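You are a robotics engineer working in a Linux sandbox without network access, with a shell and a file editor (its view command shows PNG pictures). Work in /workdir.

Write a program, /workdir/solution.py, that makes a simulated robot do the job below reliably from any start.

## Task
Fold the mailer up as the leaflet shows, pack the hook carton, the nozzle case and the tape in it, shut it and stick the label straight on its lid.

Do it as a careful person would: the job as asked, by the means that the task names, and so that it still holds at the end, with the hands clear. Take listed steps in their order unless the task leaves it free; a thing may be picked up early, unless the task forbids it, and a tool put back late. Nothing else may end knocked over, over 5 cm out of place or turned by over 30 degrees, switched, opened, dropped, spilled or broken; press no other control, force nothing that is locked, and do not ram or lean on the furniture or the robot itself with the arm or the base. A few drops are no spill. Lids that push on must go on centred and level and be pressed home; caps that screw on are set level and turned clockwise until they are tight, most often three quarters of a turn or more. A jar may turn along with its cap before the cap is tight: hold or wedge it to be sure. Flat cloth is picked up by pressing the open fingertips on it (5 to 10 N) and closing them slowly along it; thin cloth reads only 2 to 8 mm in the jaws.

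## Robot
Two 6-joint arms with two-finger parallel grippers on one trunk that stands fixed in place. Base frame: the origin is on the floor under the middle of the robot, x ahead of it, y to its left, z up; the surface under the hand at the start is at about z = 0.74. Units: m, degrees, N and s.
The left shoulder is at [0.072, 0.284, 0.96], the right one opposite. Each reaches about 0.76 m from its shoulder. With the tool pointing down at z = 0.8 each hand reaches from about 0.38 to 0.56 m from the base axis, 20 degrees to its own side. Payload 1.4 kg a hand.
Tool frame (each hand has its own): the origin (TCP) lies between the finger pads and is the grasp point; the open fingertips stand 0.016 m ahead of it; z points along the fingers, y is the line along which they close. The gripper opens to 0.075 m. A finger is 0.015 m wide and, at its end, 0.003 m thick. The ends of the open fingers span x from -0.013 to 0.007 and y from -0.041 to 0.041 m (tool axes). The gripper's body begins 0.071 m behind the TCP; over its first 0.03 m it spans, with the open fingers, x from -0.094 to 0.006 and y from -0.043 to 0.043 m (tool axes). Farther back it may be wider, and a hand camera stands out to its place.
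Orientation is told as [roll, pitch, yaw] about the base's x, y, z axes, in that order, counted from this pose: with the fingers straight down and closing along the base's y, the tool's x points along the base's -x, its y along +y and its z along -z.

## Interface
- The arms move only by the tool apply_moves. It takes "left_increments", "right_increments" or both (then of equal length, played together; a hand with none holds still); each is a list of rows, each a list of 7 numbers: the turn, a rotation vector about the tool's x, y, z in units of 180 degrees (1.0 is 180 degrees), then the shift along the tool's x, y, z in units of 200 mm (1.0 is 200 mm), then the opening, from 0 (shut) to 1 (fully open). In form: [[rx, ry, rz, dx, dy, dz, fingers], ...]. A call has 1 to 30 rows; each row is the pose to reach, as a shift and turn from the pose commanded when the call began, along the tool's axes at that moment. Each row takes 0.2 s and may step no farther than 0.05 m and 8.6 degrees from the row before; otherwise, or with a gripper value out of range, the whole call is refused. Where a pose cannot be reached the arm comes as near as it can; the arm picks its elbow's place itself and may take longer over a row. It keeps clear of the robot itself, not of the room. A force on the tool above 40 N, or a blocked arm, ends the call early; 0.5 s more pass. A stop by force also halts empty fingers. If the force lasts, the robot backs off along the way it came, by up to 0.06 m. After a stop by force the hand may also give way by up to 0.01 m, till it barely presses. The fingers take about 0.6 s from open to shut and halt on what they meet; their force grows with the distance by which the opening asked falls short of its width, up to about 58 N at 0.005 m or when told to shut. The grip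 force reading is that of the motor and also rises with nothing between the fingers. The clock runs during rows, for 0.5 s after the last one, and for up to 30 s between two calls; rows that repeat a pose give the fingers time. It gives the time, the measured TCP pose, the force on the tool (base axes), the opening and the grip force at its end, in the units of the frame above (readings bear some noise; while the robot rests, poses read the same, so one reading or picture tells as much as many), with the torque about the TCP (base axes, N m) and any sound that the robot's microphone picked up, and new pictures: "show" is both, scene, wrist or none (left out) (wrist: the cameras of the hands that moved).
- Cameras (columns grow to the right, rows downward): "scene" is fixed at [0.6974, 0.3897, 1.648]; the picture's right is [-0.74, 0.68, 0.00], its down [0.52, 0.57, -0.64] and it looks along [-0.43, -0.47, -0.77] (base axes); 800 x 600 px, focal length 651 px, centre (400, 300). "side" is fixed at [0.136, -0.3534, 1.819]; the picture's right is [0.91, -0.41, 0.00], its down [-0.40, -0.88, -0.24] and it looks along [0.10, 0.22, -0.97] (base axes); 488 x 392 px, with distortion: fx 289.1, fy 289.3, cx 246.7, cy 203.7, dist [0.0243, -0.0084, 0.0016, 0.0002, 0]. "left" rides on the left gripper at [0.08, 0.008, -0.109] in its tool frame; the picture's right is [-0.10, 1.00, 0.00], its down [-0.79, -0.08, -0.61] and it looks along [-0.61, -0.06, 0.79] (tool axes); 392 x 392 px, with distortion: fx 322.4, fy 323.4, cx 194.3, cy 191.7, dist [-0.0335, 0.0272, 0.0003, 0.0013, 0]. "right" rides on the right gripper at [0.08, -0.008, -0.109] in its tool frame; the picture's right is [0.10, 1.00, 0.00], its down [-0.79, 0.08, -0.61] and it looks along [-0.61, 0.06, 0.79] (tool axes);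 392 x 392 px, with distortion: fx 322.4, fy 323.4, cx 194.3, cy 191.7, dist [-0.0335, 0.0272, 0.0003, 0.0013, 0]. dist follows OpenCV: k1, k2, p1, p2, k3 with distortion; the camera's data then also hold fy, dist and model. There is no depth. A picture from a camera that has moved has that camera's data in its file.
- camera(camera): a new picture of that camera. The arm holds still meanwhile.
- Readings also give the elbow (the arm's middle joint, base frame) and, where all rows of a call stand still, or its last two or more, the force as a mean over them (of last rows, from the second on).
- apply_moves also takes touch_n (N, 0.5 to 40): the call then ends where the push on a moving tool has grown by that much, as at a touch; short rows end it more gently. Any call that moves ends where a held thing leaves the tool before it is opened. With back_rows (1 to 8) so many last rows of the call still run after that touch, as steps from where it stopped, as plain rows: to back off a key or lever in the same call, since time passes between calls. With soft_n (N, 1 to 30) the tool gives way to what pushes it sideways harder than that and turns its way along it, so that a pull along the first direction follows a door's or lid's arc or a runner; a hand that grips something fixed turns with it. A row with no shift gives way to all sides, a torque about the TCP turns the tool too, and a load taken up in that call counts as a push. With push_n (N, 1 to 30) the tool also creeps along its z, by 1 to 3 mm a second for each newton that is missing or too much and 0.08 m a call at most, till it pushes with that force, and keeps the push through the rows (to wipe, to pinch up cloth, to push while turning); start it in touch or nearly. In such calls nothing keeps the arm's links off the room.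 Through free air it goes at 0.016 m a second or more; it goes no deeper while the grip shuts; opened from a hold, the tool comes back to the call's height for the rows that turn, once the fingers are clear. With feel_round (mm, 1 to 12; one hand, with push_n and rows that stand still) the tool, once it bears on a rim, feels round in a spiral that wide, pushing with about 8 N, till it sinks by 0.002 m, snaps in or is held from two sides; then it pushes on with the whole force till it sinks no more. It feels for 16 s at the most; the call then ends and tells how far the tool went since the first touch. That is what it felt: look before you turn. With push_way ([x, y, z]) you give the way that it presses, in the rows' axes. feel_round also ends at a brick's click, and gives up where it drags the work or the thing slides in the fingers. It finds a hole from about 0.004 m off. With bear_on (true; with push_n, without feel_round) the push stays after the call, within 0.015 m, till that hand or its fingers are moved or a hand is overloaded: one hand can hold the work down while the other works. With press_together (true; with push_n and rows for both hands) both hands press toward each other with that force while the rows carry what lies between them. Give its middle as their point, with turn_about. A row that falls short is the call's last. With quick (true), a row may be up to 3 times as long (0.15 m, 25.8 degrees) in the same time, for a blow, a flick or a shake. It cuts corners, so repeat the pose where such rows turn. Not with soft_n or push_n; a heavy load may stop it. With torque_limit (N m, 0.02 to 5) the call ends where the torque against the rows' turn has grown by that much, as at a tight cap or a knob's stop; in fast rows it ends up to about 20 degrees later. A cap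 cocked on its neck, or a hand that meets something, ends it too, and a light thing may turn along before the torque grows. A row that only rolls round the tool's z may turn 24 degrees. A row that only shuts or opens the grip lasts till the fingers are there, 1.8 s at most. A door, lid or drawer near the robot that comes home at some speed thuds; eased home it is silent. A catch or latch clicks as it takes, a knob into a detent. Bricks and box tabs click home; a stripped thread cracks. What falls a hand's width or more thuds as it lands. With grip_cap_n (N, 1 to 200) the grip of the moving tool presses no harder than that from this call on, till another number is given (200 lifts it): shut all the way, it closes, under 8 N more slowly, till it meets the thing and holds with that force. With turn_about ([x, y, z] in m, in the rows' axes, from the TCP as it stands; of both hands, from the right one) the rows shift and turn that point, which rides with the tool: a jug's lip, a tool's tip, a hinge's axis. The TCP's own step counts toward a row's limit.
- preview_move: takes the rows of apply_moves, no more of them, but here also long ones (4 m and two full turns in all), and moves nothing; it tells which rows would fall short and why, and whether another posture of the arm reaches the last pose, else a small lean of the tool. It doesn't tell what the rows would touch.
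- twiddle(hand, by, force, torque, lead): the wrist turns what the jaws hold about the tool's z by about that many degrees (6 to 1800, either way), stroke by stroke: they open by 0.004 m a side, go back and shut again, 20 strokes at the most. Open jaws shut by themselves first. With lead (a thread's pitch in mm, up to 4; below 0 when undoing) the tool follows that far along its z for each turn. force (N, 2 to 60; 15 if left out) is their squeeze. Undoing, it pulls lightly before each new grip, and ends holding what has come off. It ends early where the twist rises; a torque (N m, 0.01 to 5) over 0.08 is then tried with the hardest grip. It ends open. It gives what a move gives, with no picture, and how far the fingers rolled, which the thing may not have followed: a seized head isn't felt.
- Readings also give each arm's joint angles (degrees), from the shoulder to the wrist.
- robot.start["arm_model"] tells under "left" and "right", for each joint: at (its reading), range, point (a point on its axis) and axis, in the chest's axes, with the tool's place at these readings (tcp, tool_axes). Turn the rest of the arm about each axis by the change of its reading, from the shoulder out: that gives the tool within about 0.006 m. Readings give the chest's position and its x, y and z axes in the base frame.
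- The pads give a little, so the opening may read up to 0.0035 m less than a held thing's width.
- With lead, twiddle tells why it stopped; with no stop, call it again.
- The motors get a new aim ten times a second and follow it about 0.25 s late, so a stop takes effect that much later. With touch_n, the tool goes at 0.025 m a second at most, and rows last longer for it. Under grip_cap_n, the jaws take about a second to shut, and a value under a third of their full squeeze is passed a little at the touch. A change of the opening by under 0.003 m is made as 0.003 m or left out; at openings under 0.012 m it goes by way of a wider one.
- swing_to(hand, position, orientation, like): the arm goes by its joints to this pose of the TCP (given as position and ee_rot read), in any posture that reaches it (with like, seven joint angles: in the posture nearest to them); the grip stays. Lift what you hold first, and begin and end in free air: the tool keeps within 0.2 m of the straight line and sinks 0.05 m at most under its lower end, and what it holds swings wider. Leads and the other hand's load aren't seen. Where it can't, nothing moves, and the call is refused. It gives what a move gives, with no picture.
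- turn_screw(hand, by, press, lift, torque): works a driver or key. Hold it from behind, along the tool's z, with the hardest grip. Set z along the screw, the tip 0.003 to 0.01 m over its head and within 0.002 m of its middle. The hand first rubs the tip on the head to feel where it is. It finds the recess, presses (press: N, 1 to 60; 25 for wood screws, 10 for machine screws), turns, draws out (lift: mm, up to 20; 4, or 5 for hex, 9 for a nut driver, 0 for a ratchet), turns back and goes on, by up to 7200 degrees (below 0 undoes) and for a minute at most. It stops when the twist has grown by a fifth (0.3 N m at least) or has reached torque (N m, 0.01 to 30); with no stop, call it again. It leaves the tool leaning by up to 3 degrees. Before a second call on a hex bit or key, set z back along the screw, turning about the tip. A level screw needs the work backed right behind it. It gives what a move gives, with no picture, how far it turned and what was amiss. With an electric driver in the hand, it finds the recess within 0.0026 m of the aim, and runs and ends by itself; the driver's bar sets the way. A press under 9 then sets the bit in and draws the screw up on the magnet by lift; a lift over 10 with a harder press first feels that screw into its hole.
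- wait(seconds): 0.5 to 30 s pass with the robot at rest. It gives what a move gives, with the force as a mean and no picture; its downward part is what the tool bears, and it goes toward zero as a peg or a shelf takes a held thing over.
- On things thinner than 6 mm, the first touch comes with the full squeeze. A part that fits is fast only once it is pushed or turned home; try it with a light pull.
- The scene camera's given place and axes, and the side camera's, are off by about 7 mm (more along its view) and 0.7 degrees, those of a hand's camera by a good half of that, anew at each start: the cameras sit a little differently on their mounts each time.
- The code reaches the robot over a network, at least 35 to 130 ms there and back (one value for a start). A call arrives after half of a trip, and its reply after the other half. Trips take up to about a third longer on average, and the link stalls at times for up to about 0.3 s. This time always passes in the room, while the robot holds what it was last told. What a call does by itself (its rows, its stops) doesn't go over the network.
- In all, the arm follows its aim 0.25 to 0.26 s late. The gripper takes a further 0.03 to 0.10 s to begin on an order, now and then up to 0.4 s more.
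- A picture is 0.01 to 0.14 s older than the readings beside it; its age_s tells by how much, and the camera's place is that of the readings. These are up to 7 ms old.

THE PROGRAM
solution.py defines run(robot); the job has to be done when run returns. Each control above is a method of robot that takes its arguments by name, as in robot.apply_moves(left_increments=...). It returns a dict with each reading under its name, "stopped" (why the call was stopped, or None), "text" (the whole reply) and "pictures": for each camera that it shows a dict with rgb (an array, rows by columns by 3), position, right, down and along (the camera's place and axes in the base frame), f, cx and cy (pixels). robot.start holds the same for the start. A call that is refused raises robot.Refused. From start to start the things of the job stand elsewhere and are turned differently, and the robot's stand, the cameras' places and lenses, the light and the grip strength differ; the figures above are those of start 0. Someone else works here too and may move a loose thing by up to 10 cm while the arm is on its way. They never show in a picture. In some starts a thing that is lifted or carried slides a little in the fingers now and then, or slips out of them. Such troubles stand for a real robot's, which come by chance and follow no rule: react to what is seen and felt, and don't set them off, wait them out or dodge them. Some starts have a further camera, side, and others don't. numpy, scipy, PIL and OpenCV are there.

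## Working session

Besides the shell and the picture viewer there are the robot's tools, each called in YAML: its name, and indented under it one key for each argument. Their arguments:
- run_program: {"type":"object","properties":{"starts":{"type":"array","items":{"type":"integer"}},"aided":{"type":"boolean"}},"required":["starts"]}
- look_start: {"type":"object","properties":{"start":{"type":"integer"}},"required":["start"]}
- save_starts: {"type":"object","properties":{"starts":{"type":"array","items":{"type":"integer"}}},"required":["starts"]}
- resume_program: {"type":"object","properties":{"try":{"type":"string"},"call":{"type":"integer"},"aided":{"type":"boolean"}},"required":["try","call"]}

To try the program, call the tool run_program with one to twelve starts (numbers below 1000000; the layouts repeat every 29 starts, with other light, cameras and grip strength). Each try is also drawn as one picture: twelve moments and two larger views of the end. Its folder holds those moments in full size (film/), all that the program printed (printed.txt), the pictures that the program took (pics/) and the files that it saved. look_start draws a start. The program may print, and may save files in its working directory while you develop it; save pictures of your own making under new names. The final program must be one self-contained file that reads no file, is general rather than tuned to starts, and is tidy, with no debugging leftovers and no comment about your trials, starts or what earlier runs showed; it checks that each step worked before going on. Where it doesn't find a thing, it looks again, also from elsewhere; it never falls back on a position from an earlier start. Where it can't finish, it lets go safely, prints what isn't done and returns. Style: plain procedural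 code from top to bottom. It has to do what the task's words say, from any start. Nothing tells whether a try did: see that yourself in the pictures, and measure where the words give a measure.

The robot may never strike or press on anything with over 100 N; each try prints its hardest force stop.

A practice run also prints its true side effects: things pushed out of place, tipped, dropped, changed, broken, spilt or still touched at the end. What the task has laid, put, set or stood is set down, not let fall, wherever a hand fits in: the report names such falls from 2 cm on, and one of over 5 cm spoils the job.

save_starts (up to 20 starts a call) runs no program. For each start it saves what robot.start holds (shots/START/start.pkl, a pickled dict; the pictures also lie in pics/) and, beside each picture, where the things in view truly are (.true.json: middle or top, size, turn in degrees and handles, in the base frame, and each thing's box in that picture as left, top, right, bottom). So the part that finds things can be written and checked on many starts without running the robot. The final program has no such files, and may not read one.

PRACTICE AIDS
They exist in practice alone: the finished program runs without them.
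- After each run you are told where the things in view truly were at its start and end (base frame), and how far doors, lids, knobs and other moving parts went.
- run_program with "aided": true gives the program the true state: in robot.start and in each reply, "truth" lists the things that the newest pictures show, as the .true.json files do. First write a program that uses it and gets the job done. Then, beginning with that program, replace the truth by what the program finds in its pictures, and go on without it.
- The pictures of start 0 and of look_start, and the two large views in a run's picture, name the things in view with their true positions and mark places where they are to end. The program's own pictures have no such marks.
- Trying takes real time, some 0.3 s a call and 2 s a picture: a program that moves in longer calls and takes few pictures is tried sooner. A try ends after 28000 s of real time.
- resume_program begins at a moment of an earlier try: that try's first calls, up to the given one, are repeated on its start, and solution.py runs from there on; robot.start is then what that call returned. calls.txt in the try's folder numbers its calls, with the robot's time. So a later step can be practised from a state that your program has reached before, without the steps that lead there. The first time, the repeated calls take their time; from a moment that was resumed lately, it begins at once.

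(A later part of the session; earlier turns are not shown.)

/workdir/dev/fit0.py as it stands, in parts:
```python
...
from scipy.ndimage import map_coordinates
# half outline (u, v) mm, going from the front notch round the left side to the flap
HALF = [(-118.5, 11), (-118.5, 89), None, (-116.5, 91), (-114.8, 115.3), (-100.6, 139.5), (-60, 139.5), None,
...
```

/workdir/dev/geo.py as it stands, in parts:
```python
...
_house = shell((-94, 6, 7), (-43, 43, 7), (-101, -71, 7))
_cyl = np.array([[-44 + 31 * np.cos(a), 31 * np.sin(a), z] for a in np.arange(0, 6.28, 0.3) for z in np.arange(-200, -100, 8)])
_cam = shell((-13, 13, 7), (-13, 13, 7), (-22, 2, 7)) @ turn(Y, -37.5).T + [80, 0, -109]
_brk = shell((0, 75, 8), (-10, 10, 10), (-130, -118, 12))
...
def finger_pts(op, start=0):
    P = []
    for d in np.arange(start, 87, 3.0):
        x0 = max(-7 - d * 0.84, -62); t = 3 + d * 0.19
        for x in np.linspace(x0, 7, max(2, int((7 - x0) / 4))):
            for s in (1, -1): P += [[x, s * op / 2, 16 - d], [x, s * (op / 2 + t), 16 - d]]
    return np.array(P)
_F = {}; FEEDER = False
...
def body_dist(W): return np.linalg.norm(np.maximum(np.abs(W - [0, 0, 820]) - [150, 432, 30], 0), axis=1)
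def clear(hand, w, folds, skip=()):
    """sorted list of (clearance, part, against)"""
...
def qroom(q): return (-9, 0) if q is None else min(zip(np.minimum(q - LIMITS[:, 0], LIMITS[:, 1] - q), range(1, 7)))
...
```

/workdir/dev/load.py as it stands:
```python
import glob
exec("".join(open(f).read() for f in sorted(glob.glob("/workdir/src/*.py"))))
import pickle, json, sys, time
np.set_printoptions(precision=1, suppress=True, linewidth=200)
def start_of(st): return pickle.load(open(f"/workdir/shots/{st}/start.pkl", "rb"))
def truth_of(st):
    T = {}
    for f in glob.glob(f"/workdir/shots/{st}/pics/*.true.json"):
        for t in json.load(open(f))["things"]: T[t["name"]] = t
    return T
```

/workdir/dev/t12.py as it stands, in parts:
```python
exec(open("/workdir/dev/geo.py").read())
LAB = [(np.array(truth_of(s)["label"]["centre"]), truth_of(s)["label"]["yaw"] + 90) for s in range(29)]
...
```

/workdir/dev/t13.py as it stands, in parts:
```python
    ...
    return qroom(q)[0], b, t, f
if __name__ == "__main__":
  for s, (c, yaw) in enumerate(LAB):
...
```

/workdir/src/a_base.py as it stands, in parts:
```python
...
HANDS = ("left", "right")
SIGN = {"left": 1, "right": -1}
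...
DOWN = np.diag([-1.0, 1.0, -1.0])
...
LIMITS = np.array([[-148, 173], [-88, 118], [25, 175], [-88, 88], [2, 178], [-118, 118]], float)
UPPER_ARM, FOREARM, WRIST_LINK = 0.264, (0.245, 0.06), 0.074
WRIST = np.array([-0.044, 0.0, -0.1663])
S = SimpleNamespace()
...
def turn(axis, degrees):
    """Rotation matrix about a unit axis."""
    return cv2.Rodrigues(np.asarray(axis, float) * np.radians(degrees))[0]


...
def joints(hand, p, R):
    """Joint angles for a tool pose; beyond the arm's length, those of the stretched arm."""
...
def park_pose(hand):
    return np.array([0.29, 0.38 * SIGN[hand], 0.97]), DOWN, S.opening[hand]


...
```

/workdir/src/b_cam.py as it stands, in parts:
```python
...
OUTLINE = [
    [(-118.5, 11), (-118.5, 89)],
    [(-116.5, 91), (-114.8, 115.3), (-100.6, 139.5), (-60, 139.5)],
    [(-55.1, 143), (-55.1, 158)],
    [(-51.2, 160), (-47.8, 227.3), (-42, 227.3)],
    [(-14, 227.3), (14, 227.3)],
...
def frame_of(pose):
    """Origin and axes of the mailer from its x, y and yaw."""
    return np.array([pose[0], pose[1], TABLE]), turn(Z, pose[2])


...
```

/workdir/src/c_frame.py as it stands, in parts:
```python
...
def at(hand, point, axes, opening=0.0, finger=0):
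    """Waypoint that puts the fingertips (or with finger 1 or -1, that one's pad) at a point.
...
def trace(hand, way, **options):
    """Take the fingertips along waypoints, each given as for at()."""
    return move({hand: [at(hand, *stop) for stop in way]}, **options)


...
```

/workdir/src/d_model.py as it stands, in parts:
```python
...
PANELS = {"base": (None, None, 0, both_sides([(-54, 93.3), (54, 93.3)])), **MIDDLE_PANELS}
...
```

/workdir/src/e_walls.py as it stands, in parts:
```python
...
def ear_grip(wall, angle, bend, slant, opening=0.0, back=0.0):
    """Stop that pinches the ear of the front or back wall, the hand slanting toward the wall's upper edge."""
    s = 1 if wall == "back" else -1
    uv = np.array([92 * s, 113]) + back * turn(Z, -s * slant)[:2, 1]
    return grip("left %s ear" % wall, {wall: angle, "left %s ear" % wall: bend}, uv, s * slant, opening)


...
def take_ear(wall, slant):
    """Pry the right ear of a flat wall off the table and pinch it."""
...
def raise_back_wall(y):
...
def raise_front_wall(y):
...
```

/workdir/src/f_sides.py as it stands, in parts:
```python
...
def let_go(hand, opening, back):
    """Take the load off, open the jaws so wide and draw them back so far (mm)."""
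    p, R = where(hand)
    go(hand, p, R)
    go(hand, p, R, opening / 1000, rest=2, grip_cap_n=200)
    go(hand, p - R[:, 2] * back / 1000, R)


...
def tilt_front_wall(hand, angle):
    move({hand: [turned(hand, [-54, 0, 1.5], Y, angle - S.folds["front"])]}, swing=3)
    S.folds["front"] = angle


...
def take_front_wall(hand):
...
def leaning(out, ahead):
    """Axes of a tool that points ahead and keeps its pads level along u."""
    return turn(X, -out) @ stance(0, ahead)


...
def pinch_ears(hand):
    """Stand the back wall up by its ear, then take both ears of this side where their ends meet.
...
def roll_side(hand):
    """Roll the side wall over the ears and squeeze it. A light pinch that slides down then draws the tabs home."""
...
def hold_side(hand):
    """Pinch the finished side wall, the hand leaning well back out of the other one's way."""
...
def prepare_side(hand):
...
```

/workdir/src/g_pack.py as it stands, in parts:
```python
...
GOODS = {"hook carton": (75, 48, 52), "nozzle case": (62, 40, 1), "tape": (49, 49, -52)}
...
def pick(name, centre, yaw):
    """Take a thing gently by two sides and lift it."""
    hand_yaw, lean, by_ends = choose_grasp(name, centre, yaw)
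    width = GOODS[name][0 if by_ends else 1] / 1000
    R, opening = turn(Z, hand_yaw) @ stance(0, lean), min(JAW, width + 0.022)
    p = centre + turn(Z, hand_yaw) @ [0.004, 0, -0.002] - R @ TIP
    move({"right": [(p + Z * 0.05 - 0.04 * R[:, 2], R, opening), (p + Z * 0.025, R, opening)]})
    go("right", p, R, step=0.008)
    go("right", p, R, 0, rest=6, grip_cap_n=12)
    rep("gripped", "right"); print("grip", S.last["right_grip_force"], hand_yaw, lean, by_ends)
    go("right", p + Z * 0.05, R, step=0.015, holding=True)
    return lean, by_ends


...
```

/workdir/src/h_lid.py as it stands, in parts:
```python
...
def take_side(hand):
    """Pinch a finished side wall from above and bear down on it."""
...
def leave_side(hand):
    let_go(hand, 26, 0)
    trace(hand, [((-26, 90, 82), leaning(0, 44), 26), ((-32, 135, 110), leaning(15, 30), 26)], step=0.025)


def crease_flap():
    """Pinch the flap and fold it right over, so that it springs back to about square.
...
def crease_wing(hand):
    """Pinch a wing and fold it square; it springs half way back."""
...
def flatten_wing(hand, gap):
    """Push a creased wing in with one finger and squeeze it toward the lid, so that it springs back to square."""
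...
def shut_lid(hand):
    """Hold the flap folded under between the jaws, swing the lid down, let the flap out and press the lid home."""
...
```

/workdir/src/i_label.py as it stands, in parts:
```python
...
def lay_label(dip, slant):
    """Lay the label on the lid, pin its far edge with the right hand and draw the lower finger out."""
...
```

```bash
cd /workdir && cat > dev/dry.py <<'E'
exec(open("/workdir/dev/geo.py").read())
REC = {}; CUR = [None]; NOM = {}
def rep(*a): pass
def peek(*a): pass
def lab(*a): pass
def checkpoint(*a): pass
def pause(s): pass
def locate(tag=""): S.folds.update(NOM.get(tag, {}))
def lag(hand): return np.array([0, 7.0, 7.4])
def bear_down(*a): pass
def insist(*a): pass
def where(hand): return S.command[hand]
def aim(hand): return S.command[hand]
def read_pose(hand, p, R): return p, R
def true_pose(hand, p, R, e=None): return p, R
SKIP = [False]
def send(rows, **kw):
    o, A = frame_of(S.pose)
    for h, way in rows.items():
        if not SKIP[0]:
            for p, R, op in way: REC.setdefault(CUR[0], []).append((h, A.T @ (p - o), A.T @ R, op, S.pose.copy()))
        S.command[h] = way[-1][:2]; S.opening[h] = way[-1][2]
def travel(goals):
    for h, g in goals.items(): S.command[h] = g[:2]; S.opening[h] = g[2]
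def park(hand): S.command[hand] = park_pose(hand)[:2]
_mv = move
def move(ways, **kw):
    for h in ways:
        if np.linalg.norm(S.command[h][0] - park_pose(h)[0]) < 1e-6: S.command[h] = ways[h][0][:2]
    return _mv(ways, **kw)
def stage(name): CUR[0] = name
def reset(pose):
    S.pose = np.array(pose, float); S.folds = {k: 0.0 for k in PANELS}; S.opening = {h: 0.0 for h in HANDS}
    S.command = {h: park_pose(h)[:2] for h in HANDS}; S.last = {"text": "click", "right_grip_force": 0}; S.heard = []
def joints_v(hand, P, R):
    s = SIGN[hand]; w = P + R @ WRIST - [0.06, 0.3 * s, 0.96]; hd = np.arctan2(w[:, 1], w[:, 0])
    out = np.c_[np.cos(hd), np.sin(hd), 0 * hd]; ac = np.c_[-out[:, 1], out[:, 0], 0 * hd]; z = R[:, :, 2]
    pitch = np.arctan2((z * out).sum(1), z[:, 2]) % (2 * np.pi)
    link = np.sin(pitch)[:, None] * out + np.cos(pitch)[:, None] * Z; hinge = -np.cos(pitch)[:, None] * out + np.sin(pitch)[:, None] * Z
    end = w - WRIST_LINK * link; r = (end * out).sum(1) - 0.02; h = end[:, 2]; fore = np.hypot(*FOREARM)
    bend = np.arccos(np.clip((r * r + h * h - UPPER_ARM ** 2 - fore ** 2) / (2 * UPPER_ARM * fore), -1, 1))
    sh = np.arctan2(r, h) - np.arctan2(fore * np.sin(bend), UPPER_ARM + fore * np.cos(bend)); el = bend + np.arctan2(FOREARM[1], FOREARM[0])
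    lean = np.pi / 2 + s * np.arcsin(np.clip((z * ac).sum(1), -1, 1)); roll = s * np.arctan2(-(R[:, :, 1] * hinge).sum(1), -(R[:, :, 0] * hinge).sum(1))
    return np.degrees(np.c_[-s * hd, sh, el, pitch - sh - el, lean, roll])
HP = np.vstack([_house[::7], _cyl[::9], _cam[::5], _brk[::4]]) / 1000
def stage_room(name, pose):
    o, A = frame_of(pose); best = (99, ""); bd = 999
    for h in HANDS:
        rows = [r for r in REC[name] if r[0] == h]
        if not rows: continue
        P = np.array([r[1] for r in rows]) @ A.T + o; R = A @ np.array([r[2] for r in rows]); q = joints_v(h, P, R)
        m = np.minimum(q - LIMITS[:, 0], LIMITS[:, 1] - q); i, j = np.unravel_index(m.argmin(), m.shape)
        best = min(best, (m.min(), "%s%d" % (h[0], j + 1)))
        bd = min(bd, body_dist((np.einsum("nij,kj->nki", R[::3], HP) + P[::3, None]).reshape(-1, 3) * 1000).min())
    return best[0], best[1], bd
def hand_cloud(name):
    C = []
    for h, p, R, op, _ in REC[name]:
        k = round(op * 1000)
        if k not in _F: _F[k] = finger_pts(k)
        C.append(np.vstack([HP * 1000, _F[k][::5]]) @ R.T + p * 1000)
    return np.vstack(C)
def table(name, xs, ys, yaws):
    C = hand_cloud(name); lo = C[C[:, 2] < 24]; mid = C[C[:, 2] < 82]
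    ext = lambda P: "u %d..%d v %d..%d" % (P[:, 0].min(), P[:, 0].max(), P[:, 1].min(), P[:, 1].max()) if len(P) else "-"
    print("==", name, "| z<24:", ext(lo), "| z<82:", ext(mid), "| leaflet reach %d" % (C[C[:, 2] < 270, 0] - 0.5 * C[C[:, 2] < 270, 2]).max())
    for yaw in yaws:
        for x in xs:
            print("  yaw %3d x %.2f " % (yaw, x), " ".join((lambda r: "%3.0f%s%s" % (r[0], r[1] if r[0] < 4 else "  ", "B" if r[2] < 28 else " "))(stage_room(name, (x, y, yaw))) for y in ys))
def dry():
    reset((0.33, 0, 0)); stage("take back"); take_ear("back", 0)
    trace("right", [ear_grip("back", angle, 50, 0) for angle in (0, 15, 30, 42, 54)], step=0.015)
    reset((0.43, 0, 18)); S.folds.update(back=81); stage("take front"); take_ear("front", 45)
    reset((0.39, 0, 0)); S.folds.update(back=80, front=90); stage("right side"); take_front_wall("left"); tilt_front_wall("left", 82); prepare_side("right")
    reset((0.39, 0, 0)); S.folds.update(back=69, front=81); stage("left side"); take_front_wall("right"); prepare_side("left")
    stage("lock"); S.folds.update(back=66); tilt_front_wall("right", 90); NOM["stood"] = dict(back=82); pinch_ears("left"); let_go("right", 45, 70); roll_side("right"); hold_side("right"); let_go("left", 28, 80); roll_side("left"); let_go("left", 30, 80); let_go("right", 30, 80)
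    reset((0.45, 0, 0)); S.folds.update(back=90, front=90); stage("flap"); take_side("left"); crease_flap()
    reset((0.41, 0, 0)); S.folds.update(back=90, front=90, lid=-9); stage("wings"); take_side("left"); crease_wing("right"); flatten_wing("right", 12); take_side("right"); leave_side("left"); crease_wing("left"); flatten_wing("left", 14); leave_side("right")
    reset((0.42, 0, 0)); S.folds.update(back=90, front=90, lid=-9, flap=75); stage("shut"); shut_lid("right")
    reset((0.42, 0, 0)); stage("label"); lay_label(30, 25)
if __name__ == "__main__":
    dry(); ys = np.arange(-0.18, 0.121, 0.03); print(" " * 17, " ".join("%6.2f" % y for y in ys))
    for n in sys.argv[1:]:
        table(n, (0.33, 0.36, 0.39, 0.42, 0.45), ys, (-15, 0, 15))
E
cat dev/reach.py | head -8; python3 dev/dry.py "take front" "right side" "left side" lock
```

```text
exec(open("/workdir/dev/load.py").read())
S.errors = {h: np.zeros(17) for h in HANDS}
POSES = []
for st in range(29):
    m = truth_of(st)["mailer"]; POSES.append(np.array([*m["centre"][:2], m["yaw"] + 90]))
def rooms(hand, way, poses=None):
    out = []
    for pose in POSES if poses is None else poses:
                   -0.18  -0.15  -0.12  -0.09  -0.06  -0.03   0.00   0.03   0.06   0.09   0.12
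== take front | z<24: u -260..-52 v -207..71 | z<82: u -260..-19 v -283..191 | leaflet reach -31
  yaw -15 x 0.33  -64r4B -118r2B -121r2B -136r2B -152r2B -159r2B -41r4B  -8r3B  -1r3B   6  B  13  B
  yaw -15 x 0.36  -72r4B -150r2B -141r2B -155r2B -154r2B -153r2B -52r4B -18r4B  -2r3B   5  B  12  B
  yaw -15 x 0.39  -47r4B -70r4B -112r4B -160r2B -160r2B -82r4B -42r4B -18r4B  -0r4B   6  B  13  B
  yaw -15 x 0.42  -25r4B -39r4B -47r4B -55r4B -55r4B -44r4B -28r4B -13r4B   0r4B   9  B  15  B
  yaw -15 x 0.45   -9r4B -18r4B -23r4B -28r4B -29r4B -24r4B -15r4B  -6r4B   4r4B  13  B  18  B
  yaw   0 x 0.33    4r3B  -5r3B -34r4B -76r4B -163r2B -162r2B -118r4B -68r4B -44r4B -24r4B  -8r4B
  yaw   0 x 0.36    4  B  -2r3B -15r4B -40r4B -48r4B -48r4B -47r4B -40r4B -28r4B -15r4B  -4r4B
  yaw   0 x 0.39    7  B   2r3B  -1r4B -16r4B -22r4B -23r4B -23r4B -20r4B -14r4B  -7r4B   1r4B
  yaw   0 x 0.42   12  B   8  B   5  B  -1r4B  -6r4B  -7r4B  -7r4B  -6r4B  -3r4B   1r4B   7  B
  yaw   0 x 0.45   17     14     11      9      5      4r4    4r4    4      6      9     13   
  yaw  15 x 0.33   25  B  17  B   9  B   3r3B  -0r3B  -7r4B -14r4B -13r4B -10r4B  -6r4B  -3r4B
  yaw  15 x 0.36   27  B  20  B  13  B   9  B   6  B   5  B   1r4B  -0r4B   2r4B   4  B   7  B
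  yaw  15 x 0.39   28  B  24  B  19  B  15  B  12  B  11  B  12  B  10  B  10  B  12  B  14  B
  yaw  15 x 0.42   28     29     24     21     19     18     18     18     18     19     21   
  yaw  15 x 0.45   28     29     31     28     26     25     25     25     25     25     27   
== right side | z<24: u -85..25 v -249..-124 | z<82: u -177..175 v -273..83 | leaflet reach 145
  yaw -15 x 0.33   -1r3B  -3r3B  -3r3B  -2r3B   1r3B   4r3B   7  B  11  B  10  B  10  B  11  B
  yaw -15 x 0.36    6  B   4  B   4r3B   5  B   7  B  10  B  13  B  16  B  16  B  16  B  17  B
  yaw -15 x 0.39   12  B  11  B  11  B  12  B  13  B  16  B  19  B  23  B  23  B  23  B  20  B
  yaw -15 x 0.42   18     18     18     18     20     23     26     28     26     24     19   
  yaw -15 x 0.45   13     20     23     25     26     26     25     24     23     21     19   
  yaw   0 x 0.33    5  B   9  B   9  B   8  B   9  B  11  B  14  B  18  B  22  B  23  B  21  B
  yaw   0 x 0.36    0r4B   7  B  14  B  15  B  16  B  18  B  20  B  24  B  28  B  29  B  28  B
  yaw   0 x 0.39   -9r4    0r4    8     15     21     24     27     29     31     33     34   
  yaw   0 x 0.42  -19r4  -16r4   -2r4    7     15     18     21     23     25     27     28   
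  yaw   0 x 0.45  -18r4  -15r4  -12r4  -11r3   -3r3   10     13     15     17     18     17   
  yaw  15 x 0.33  -23r4  -13r4   -6r4   -0r4    5     11     16     19     20     21     17   
  yaw  15 x 0.36  -27r4  -25r4  -22r4  -19r4   -7r4   -0r4    5     10     12     13     12   
  yaw  15 x 0.39  -26r4  -24r4  -21r4  -19r4  -15r4  -12r4  -11r3  -11r3  -11r3  -11r3  -11r3 
  yaw  15 x 0.42  -25r4  -23r4  -21r4  -18r4  -15r4  -12r4  -11r3  -11r3  -11r3  -11r3  -11r3 
  yaw  15 x 0.45  -25r4  -22r4  -20r4  -17r4  -15r4  -12r4  -11r3  -11r3  -11r3  -11r3  -11r3 
== left side | z<24: u -85..28 v 124..250 | z<82: u -171..177 v -87..273 | leaflet reach 152
  yaw -15 x 0.33   13     14     17     20     20     19     16     10      5     -0l4   -6l4 
  yaw -15 x 0.36  -11l3    5     11     13     12      9      4     -1l4   -8l4  -19l4  -22l4 
  yaw -15 x 0.39  -11l3  -11l3  -11l3  -11l3  -11l3  -11l3  -11l3  -12l4  -15l4  -18l4  -21l4 
  yaw -15 x 0.42  -11l3  -11l3  -11l3  -11l3  -11l3  -11l3  -11l3  -11l4  -15l4  -18l4  -20l4 
  yaw -15 x 0.45  -11l3  -11l3  -11l3  -11l3  -11l3  -11l3  -11l3  -11l3  -14l4  -17l4  -20l4 
  yaw   0 x 0.33   19  B  19  B  20  B  22  B  23  B  18  B  15  B  12  B  10  B   9  B   9  B
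  yaw   0 x 0.36   25  B  25  B  26  B  28  B  28  B  24  B  20  B  18  B  16  B  15  B  14  B
  yaw   0 x 0.39   26     32     33     33     31     29     26     24     21     15      8   
  yaw   0 x 0.42   26     28     28     27     25     23     21     18     15      7     -3l4 
  yaw   0 x 0.45    1l3   12     17     18     17     15     13      8    -11l3  -11l3  -11l3 
  yaw  15 x 0.33    3r6B  12  B  11  B  10  B  10  B  11  B   7  B   4  B   1l3B  -1l3B  -2l3B
  yaw  15 x 0.36    4r6B  12  B  17  B  16  B  16  B  17  B  13  B  10  B   8  B   6  B   5  B
  yaw  15 x 0.39    5  B  12  B  19  B  23  B  23  B  23  B  19  B  17  B  14  B  12  B  11  B
  yaw  15 x 0.42    5  B  12  B  18  B  24  B  30  B  29  B  26  B  23  B  21  B  19  B  18  B
  yaw  15 x 0.45    6     12     18     23     29     34     33     30     27     25     24   
== lock | z<24: u -26..26 v -105..111 | z<82: u -178..68 v -311..308 | leaflet reach 33
  yaw -15 x 0.33    4r3B   8  B  12  B  12  B  12  B  10  B   7  B   4  B   3r3B   2r3B   3r3B
  yaw -15 x 0.36    8  B  12  B  17  B  18  B  18  B  16  B  13  B  11  B  10  B   9  B  10  B
  yaw -15 x 0.39    4l3B  17  B  21  B  24  B  24  B  23  B  20  B  18  B  17  B  16  B  12  B
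  yaw -15 x 0.42  -11l3    5     24     30     30     30     27     25     22     14      6   
  yaw -15 x 0.45  -11l3  -11l3   -1l3   21     32     32     27     22     15      6     -6l4 
  yaw   0 x 0.33    3r3B   5  B   8  B  12  B  17  B  23  B  23  B  20  B  18  B  15  B  12  B
  yaw   0 x 0.36    7  B   9  B  12  B  16  B  21  B  26  B  28  B  26  B  23  B  20  B  17  B
  yaw   0 x 0.39   13     14     17     21     25     30     34     31     28     25     22   
  yaw   0 x 0.42    0l3   20     23     26     30     35     37     36     34     31     28   
  yaw   0 x 0.45  -11l3   -0l3   22     32     35     37     37     37     36     36     33   
  yaw  15 x 0.33    6  B   5  B   3l3B   2l3B   3l3B   4  B   7  B  10  B  12  B  11  B  10  B
  yaw  15 x 0.36    2r4B   9  B  10  B   9  B  10  B  11  B  13  B  16  B  17  B  16  B  14  B
  yaw  15 x 0.39   -4r4B   5  B  12  B  16  B  17  B  18  B  20  B  23  B  22  B  21  B  20  B
  yaw  15 x 0.42  -19r4   -3r4    6     14     22     25     27     29     28     27     26   
  yaw  15 x 0.45  -17r4  -15r4   -6r4    6     15     22     26     29     31     32     32   
```

```bash
cd /workdir && cat > dev/obst.py <<'E'
exec(open("/workdir/dev/dry.py").read().split('if __name__')[0])
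def rect(c, yaw, a, b): return np.asarray(c[:2]) + np.array([[a, b], [-a, b], [-a, -b], [a, -b]]) @ turn(Z, yaw)[:2, :2].T
OBST = []
for s in range(29):
    T = truth_of(s); it = np.array([T[n]["centre"][:2] for n in GOODS]); c = it.mean(0)
    d = max((a - b for a in it for b in it), key=np.linalg.norm); l = T["label"]; ly = l["yaw"] + 90
    OBST.append((rect(c, np.degrees(np.arctan2(d[1], d[0])), 0.13, 0.065), rect(np.array(l["centre"]) + turn(Z, ly) @ [0.0255, 0, 0], ly, 0.071, 0.06)))
def depth(poly, P):
    """signed distance (m) of points from a convex polygon"""
    d = np.roll(poly, -1, 0) - poly; n = np.c_[d[:, 1], -d[:, 0]] / np.linalg.norm(d, axis=1)[:, None]
    return ((P[:, None] - poly) * n).sum(-1).max(1)
def world(pose, pts): return np.asarray(pts) / 1000 @ turn(Z, pose[2])[:2, :2].T + pose[:2]
def seg(*cs): return np.vstack([np.linspace(a, b, max(2, int(np.linalg.norm(np.subtract(a, b)) / 12))) for a, b in zip(cs, cs[1:])])
LP = seg((-55, 93), (-48, 227), (48, 227), (55, 93)); RP = LP * [1, -1]
if __name__ == "__main__":
    dry()
    ims = []
    for s in range(29):
        tray, feed = OBST[s]; im = np.full((190, 260, 3), 255, np.uint8); px = lambda P: np.int32(np.c_[130 - P[:, 1] / 0.005, 190 - P[:, 0] / 0.0042])
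        px = lambda P: np.int32(np.c_[130 - P[:, 1] / 0.005, 190 - P[:, 0] / 0.005 + 10])
        cv2.fillPoly(im, [px(tray)], (60, 60, 60)); cv2.fillPoly(im, [px(feed)], (200, 100, 0))
        side = np.array([c for l in OUTLINE for c in l]); cv2.polylines(im, [px(world(POSES[s], np.vstack([side, side[::-1] * [1, -1]])))], True, (30, 110, 170))
        for x in (0.35, 0.45): cv2.line(im, tuple(px(np.array([[x, 0.6]]))[0].tolist()), tuple(px(np.array([[x, -0.6]]))[0].tolist()), (0, 200, 0))
        cv2.putText(im, str(s), (3, 16), 0, 0.6, (0, 0, 255), 2); ims.append(im[40:])
        cv2.putText(ims[-1], str(s), (3, 16), 0, 0.6, (0, 0, 255), 2)
    ims.append(ims[0] * 0); cv2.imwrite("v/a.png", np.vstack([np.hstack(ims[i:i + 5]) for i in range(0, 30, 5)]))
    ys = np.arange(-0.18, 0.121, 0.03); print(" " * 17, " ".join("%6.2f" % y for y in ys))
    for n in ("flap", "wings", "shut", "label"): table(n, (0.39, 0.42, 0.45), ys, (-15, 0, 12))
    print([ "%d:%.0f%s/%.0f" % (s, *stage_room("take back", POSES[s])) for s in range(29)])
E
python3 dev/obst.py
```

```text
                   -0.18  -0.15  -0.12  -0.09  -0.06  -0.03   0.00   0.03   0.06   0.09   0.12
== flap | z<24: - | z<82: u -187..77 v -156..115 | leaflet reach 87
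  yaw -15 x 0.39  -12r4  -14r4  -15r4  -16r4  -16r4  -15r4  -14r4  -19r6  -24r6  -29r6  -32r6 
  yaw -15 x 0.42   -6r4   -8r4   -9r4   -9r4   -9r4   -9r4  -12r6  -18r6  -23r6  -27r6  -31r6 
  yaw -15 x 0.45   -0r4   -2r4   -3r4   -3r4   -3r4   -6r6  -11r6  -17r6  -21r6  -25r6  -29r6 
  yaw   0 x 0.39   -1r4   -3r4   -3r4   -4r4   -3r4   -3r4   -2r4   -0r4   -4r6   -9r6  -14r6 
  yaw   0 x 0.42   -4r4    3r4    3r4    2r4    3r4    3r4    4      4     -2r6   -7r6  -11r6 
  yaw   0 x 0.45  -10r4   -3r4    5      8      8      9     10      6     -0r6   -5r6  -10r6 
  yaw  12 x 0.39  -19r4  -13r4   -7r4   -1r4    4      6      7      9     11      9      4   
  yaw  12 x 0.42  -36r4  -24r4  -16r4   -9r4   -3r4    3r4    9     14     17     12      7   
  yaw  12 x 0.45  -34r4  -32r4  -28r4  -25r4  -21r4  -11r4   -4r4    2r4    7      5     -2r3 
== wings | z<24: - | z<82: u -187..65 v -293..293 | leaflet reach 38
  yaw -15 x 0.39   -1r6B   8  B  11  B  11  B   7  B  -2l4B -10l4B -17l4B -25l4B -34l4B -44l4B
  yaw -15 x 0.42  -11l3  -11l3  -11l3  -11l3  -13l4  -20l4  -26l4  -31l4  -36l4  -39l4  -43l4 
  yaw -15 x 0.45  -11l3  -11l3  -11l3  -11l3  -14l4  -20l4  -26l4  -31l4  -35l4  -39l4  -42l4 
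  yaw   0 x 0.39  -19r4  -12r4   -4r4    4r6   13     20     20     20     13      4l6   -4l4 
  yaw   0 x 0.42  -26r4  -17r4   -8r4    1r4   11     20     20     20     11      1l4   -8l4 
  yaw   0 x 0.45  -39r4  -28r4  -16r4   -6r4    5     16     20     16      5     -6l4  -16l4 
  yaw  12 x 0.39  -48r4  -45r4  -31r4  -23r4  -15r4   -7r4    1r4   10     13     13     13   
  yaw  12 x 0.42  -46r4  -44r4  -41r4  -37r4  -33r4  -22r4  -12r4   -2r4    8     17     16   
  yaw  12 x 0.45  -45r4  -43r4  -40r4  -37r4  -33r4  -28r4  -22r4  -16r4  -11r3  -11r3  -11r3 
== shut | z<24: - | z<82: u -85..-25 v -12..15 | leaflet reach -15
  yaw -15 x 0.39   20     26     32     35     35     35     35     33     29     22     -2r3 
  yaw -15 x 0.42   21     26     30     30     31     30     29     27     19     -8r3  -11r3 
  yaw -15 x 0.45   19     23     25     25     25     24     22     11    -11r3  -11r3  -11r3 
  yaw   0 x 0.39    6     11     15     20     24     25     24     22     18     -3r3  -11r3 
  yaw   0 x 0.42    3r4    7     12     16     19     19     17     12    -11r3  -11r3  -11r3 
  yaw   0 x 0.45   -3r4    2r4    6     10     12      9    -11r3  -11r3  -11r3  -11r3  -11r3 
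  yaw  12 x 0.39   -8r4   -3r4    1r4    4      8     11     13     10    -11r3  -11r3  -11r3 
  yaw  12 x 0.42  -16r4  -11r4   -7r4   -3r4   -0r4    3r4    3r3  -11r3  -11r3  -11r3  -11r3 
  yaw  12 x 0.45  -27r4  -24r4  -22r4  -19r4  -16r4  -13r4  -11r3  -11r3  -11r3  -11r3  -11r3 
== label | z<24: - | z<82: u -124..46 v -52..151 | leaflet reach 37
  yaw -15 x 0.39    7      9     10     12     14     13     10      7      5      4      4   
  yaw -15 x 0.42    9     11     12     14     16     18     16     14     12     11     11   
  yaw -15 x 0.45   11     12     14     15     17     20     22     21     19     18     18   
  yaw   0 x 0.39   -6l6   -5l6   -3l6   -2l6    0l6    2l6    5      2l3   -1l3   -4l3   -6l3 
  yaw   0 x 0.42   -3l6   -2l6   -1l6    1l6    3l6    5      7      7      5      2l3    1l3 
  yaw   0 x 0.45   -1l6    0l6    2l6    3l6    5      7      9     12     11      9      8   
  yaw  12 x 0.39  -20l6  -19l6  -18l6  -16l6  -14l6  -12l6   -9l6   -6l6   -3l6   -5l3   -9l4 
  yaw  12 x 0.42  -17l6  -15l6  -14l6  -12l6  -10l6   -8l6   -5l6   -2l6    1l6   -0l3   -3l3 
  yaw  12 x 0.45  -13l6  -12l6  -10l6   -8l6   -6l6   -4l6   -2l6    1l6    3l6   -2r3  -11r3 
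['0:5r4/138', '1:-11l3/181', '2:15r3/91', '3:29r4/153', '4:-2r3/26', '5:23r4/179', '6:19r4/157', '7:-15r4/204', '8:-11l3/95', '9:-11r3/250', '10:-11l3/173', '11:11r4/60', '12:-81r4/0', '13:11l3/88', '14:4r3/205', '15:14r3/94', '16:-11r3/235', '17:30r4/143', '18:25r4/128', '19:31r4/156', '20:20r4/151', '21:4r3/42', '22:-11r3/231', '23:21r4/90', '24:6r4/70', '25:8r3/60', '26:24r4/140', '27:10r3/76', '28:24r3/124']
```

View /workdir/v/a.png

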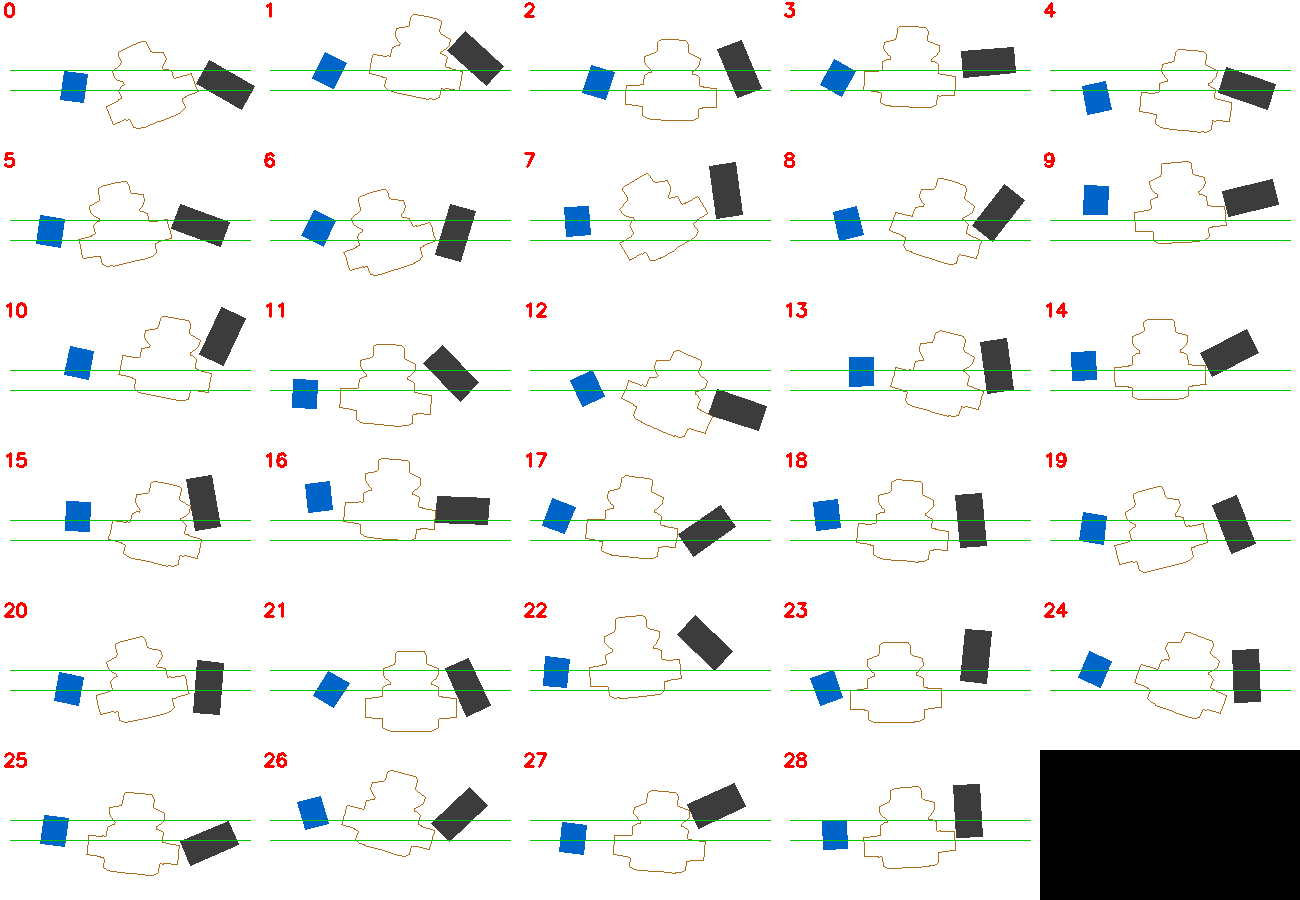

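```bash
cd /workdir && cat > /tmp/t.py <<'E'
exec(open("/workdir/dev/obst.py").read().split('if __name__ == "__main__":\n    dry()\n    ims')[0])
dry(); ys = np.arange(-0.12, 0.121, 0.03); print(" " * 17, " ".join("%6.2f" % y for y in ys))
table("take back",(0.26,0.28,0.31,0.34,0.37),ys,(0,8))
def direct(name):
    best=(99,""); bd=999
    for h,p,R,op,pose in REC[name]:
        o,A=frame_of(pose); P=o+A@p; Rw=A@R; r=qroom(joints(h,P,Rw)); best=min(best,(r[0],"%s%d@%.2f,%.0f"%(h[0],r[1],pose[0],pose[2])))
        bd=min(bd,body_dist((HP@Rw.T+P)*1000).min())
    return "%.0f %s body %.0f"%(*best,bd)
for y in ys:
    REC.clear(); reset((0.33,y,0)); trace("right",[ear_grip("back",0,45,0)]); stage("b"); raise_back_wall(y); 
    S.command["right"]=at("right",*ear_grip("front",0,45,45))[:2]; stage("f"); raise_front_wall(y); stage(None)
    print("%.2f"%y,direct("b"),"|",direct("f"))
REC.clear()
reset((0.41, 0, 0)); S.folds.update(back=90, front=90, lid=-9); stage("rw"); take_side("left"); crease_wing("right"); flatten_wing("right", 12)
reset((0.41, 0, 0)); S.folds.update(back=90, front=90, lid=-9); stage("lw"); take_side("right"); crease_wing("left"); flatten_wing("left", 14)
ys = np.arange(-0.18, 0.121, 0.03)
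table("lw",(0.39,0.42),ys,(-10,0,10))
C=hand_cloud("lw")
for v in (200,230,260,290): print(v, C[C[:,1]>v][:,2].min(), C[C[:,1]>v][C[C[:,1]>v][:,2].argmin()])
for n in GOODS:
    for lean in (32,40):
        reset((0.4,0,0)); S.command["right"]=(np.array([0.4,-0.3,0.8]),DOWN); stage(None)
        v=-GOODS[n][2]; axes=leaning(-v/4.7,lean); u=lean*1.3-33; S.command["right"]=at("right",(u-12,v*0.6,110),axes)[:2]; stage("put")
        trace("right",[((u,v*0.7,60),axes),((u,v,14),axes)])
table("put",(0.39,0.42,0.45),ys,(-15,0,15))
E
python3 /tmp/t.py
```

```text
                   -0.12  -0.09  -0.06  -0.03   0.00   0.03   0.06   0.09   0.12
== take back | z<24: u -75..126 v -201..71 | z<82: u -80..186 v -271..184 | leaflet reach 156
  yaw   0 x 0.26    5      3r3    3r3    3r3    6      8     11     15     19   
  yaw   0 x 0.28    9      7      7      8     10     13     15     18     22   
  yaw   0 x 0.31   16     14     14     15     16     19     20     23     26   
  yaw   0 x 0.34   23     21     21     21     23     25     26     27     30   
  yaw   0 x 0.37   22     28     28     29     30     30     31     28     15   
  yaw   8 x 0.26   14     11     10     11     12     15     18     21     24   
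  yaw   8 x 0.28   18     16     15     15     17     19     22     24     27   
  yaw   8 x 0.31   22     23     22     22     23     26     28     29     31   
  yaw   8 x 0.34   15     21     26     29     30     32     33     30     17   
  yaw   8 x 0.37    7     13     18     23     27     31     25     10    -11r3 
-0.12 -4 r4@0.43,18 body 74 | 12 r4@0.35,18 body 78
-0.09 2 r4@0.43,18 body 74 | 15 r4@0.35,18 body 78
-0.06 8 r4@0.43,18 body 74 | 18 r4@0.35,18 body 78
-0.03 11 r4@0.35,-15 body 74 | 21 r4@0.35,18 body 78
0.00 12 r4@0.43,18 body 74 | 24 r4@0.35,18 body 78
0.03 9 r4@0.43,18 body 74 | 27 r4@0.35,18 body 78
0.06 -3 r3@0.43,18 body 74 | 23 r6@0.35,18 body 78
0.09 -11 r3@0.43,18 body 74 | 18 r6@0.35,18 body 78
0.12 -11 r3@0.43,18 body 74 | 12 r6@0.35,18 body 78
== lw | z<24: - | z<82: u -187..63 v -114..293 | leaflet reach 38
  yaw -10 x 0.39   11     14     18     20     20     17      7     -2l4  -10l4  -17l4  -25l4 
  yaw -10 x 0.42   18     20     20     20     17      7     -3l4  -12l4  -21l4  -36l4  -40l4 
  yaw   0 x 0.39   13     14     17     21     21     20     20     20     13      4l6   -4l4 
  yaw   0 x 0.42   20     21     23     22     21     20     20     20     11      1l4   -8l4 
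  yaw  10 x 0.39   16     17     19     21     24     20     17     15     14     14     10   
  yaw  10 x 0.42   23     24     25     28     25     23     21     20     20     20     13   
200 72.43617561327845 [ 37.3 221.6  72.4]
230 72.74904454335886 [ 35.3 294.   72.7]
260 72.74904454335886 [ 35.3 294.   72.7]
290 72.74904454335886 [ 35.3 294.   72.7]
== put | z<24: u -5..24 v -54..56 | z<82: u -150..24 v -59..58 | leaflet reach 15
  yaw -15 x 0.39   35     39     44     50     49     46     41     35     29     21     10   
  yaw -15 x 0.42   42     46     50     51     50     45     40     34     27     18    -11r3 
  yaw -15 x 0.45   49     52     53     52     49     44     38     32     24      3r3  -11r3 
  yaw   0 x 0.39   32     35     40     44     50     54     52     49     44     38     30   
  yaw   0 x 0.42   39     42     46     51     56     55     54     49     43     36     21   
  yaw   0 x 0.45   46     49     53     57     58     56     52     47     41     27      5   
  yaw  15 x 0.39   31     34     37     42     46     52     58     59     57     51     43   
  yaw  15 x 0.42   38     41     44     48     53     58     62     60     55     48     35   
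  yaw  15 x 0.45   46     48     51     55     60     65     63     58     50     39     25   
```

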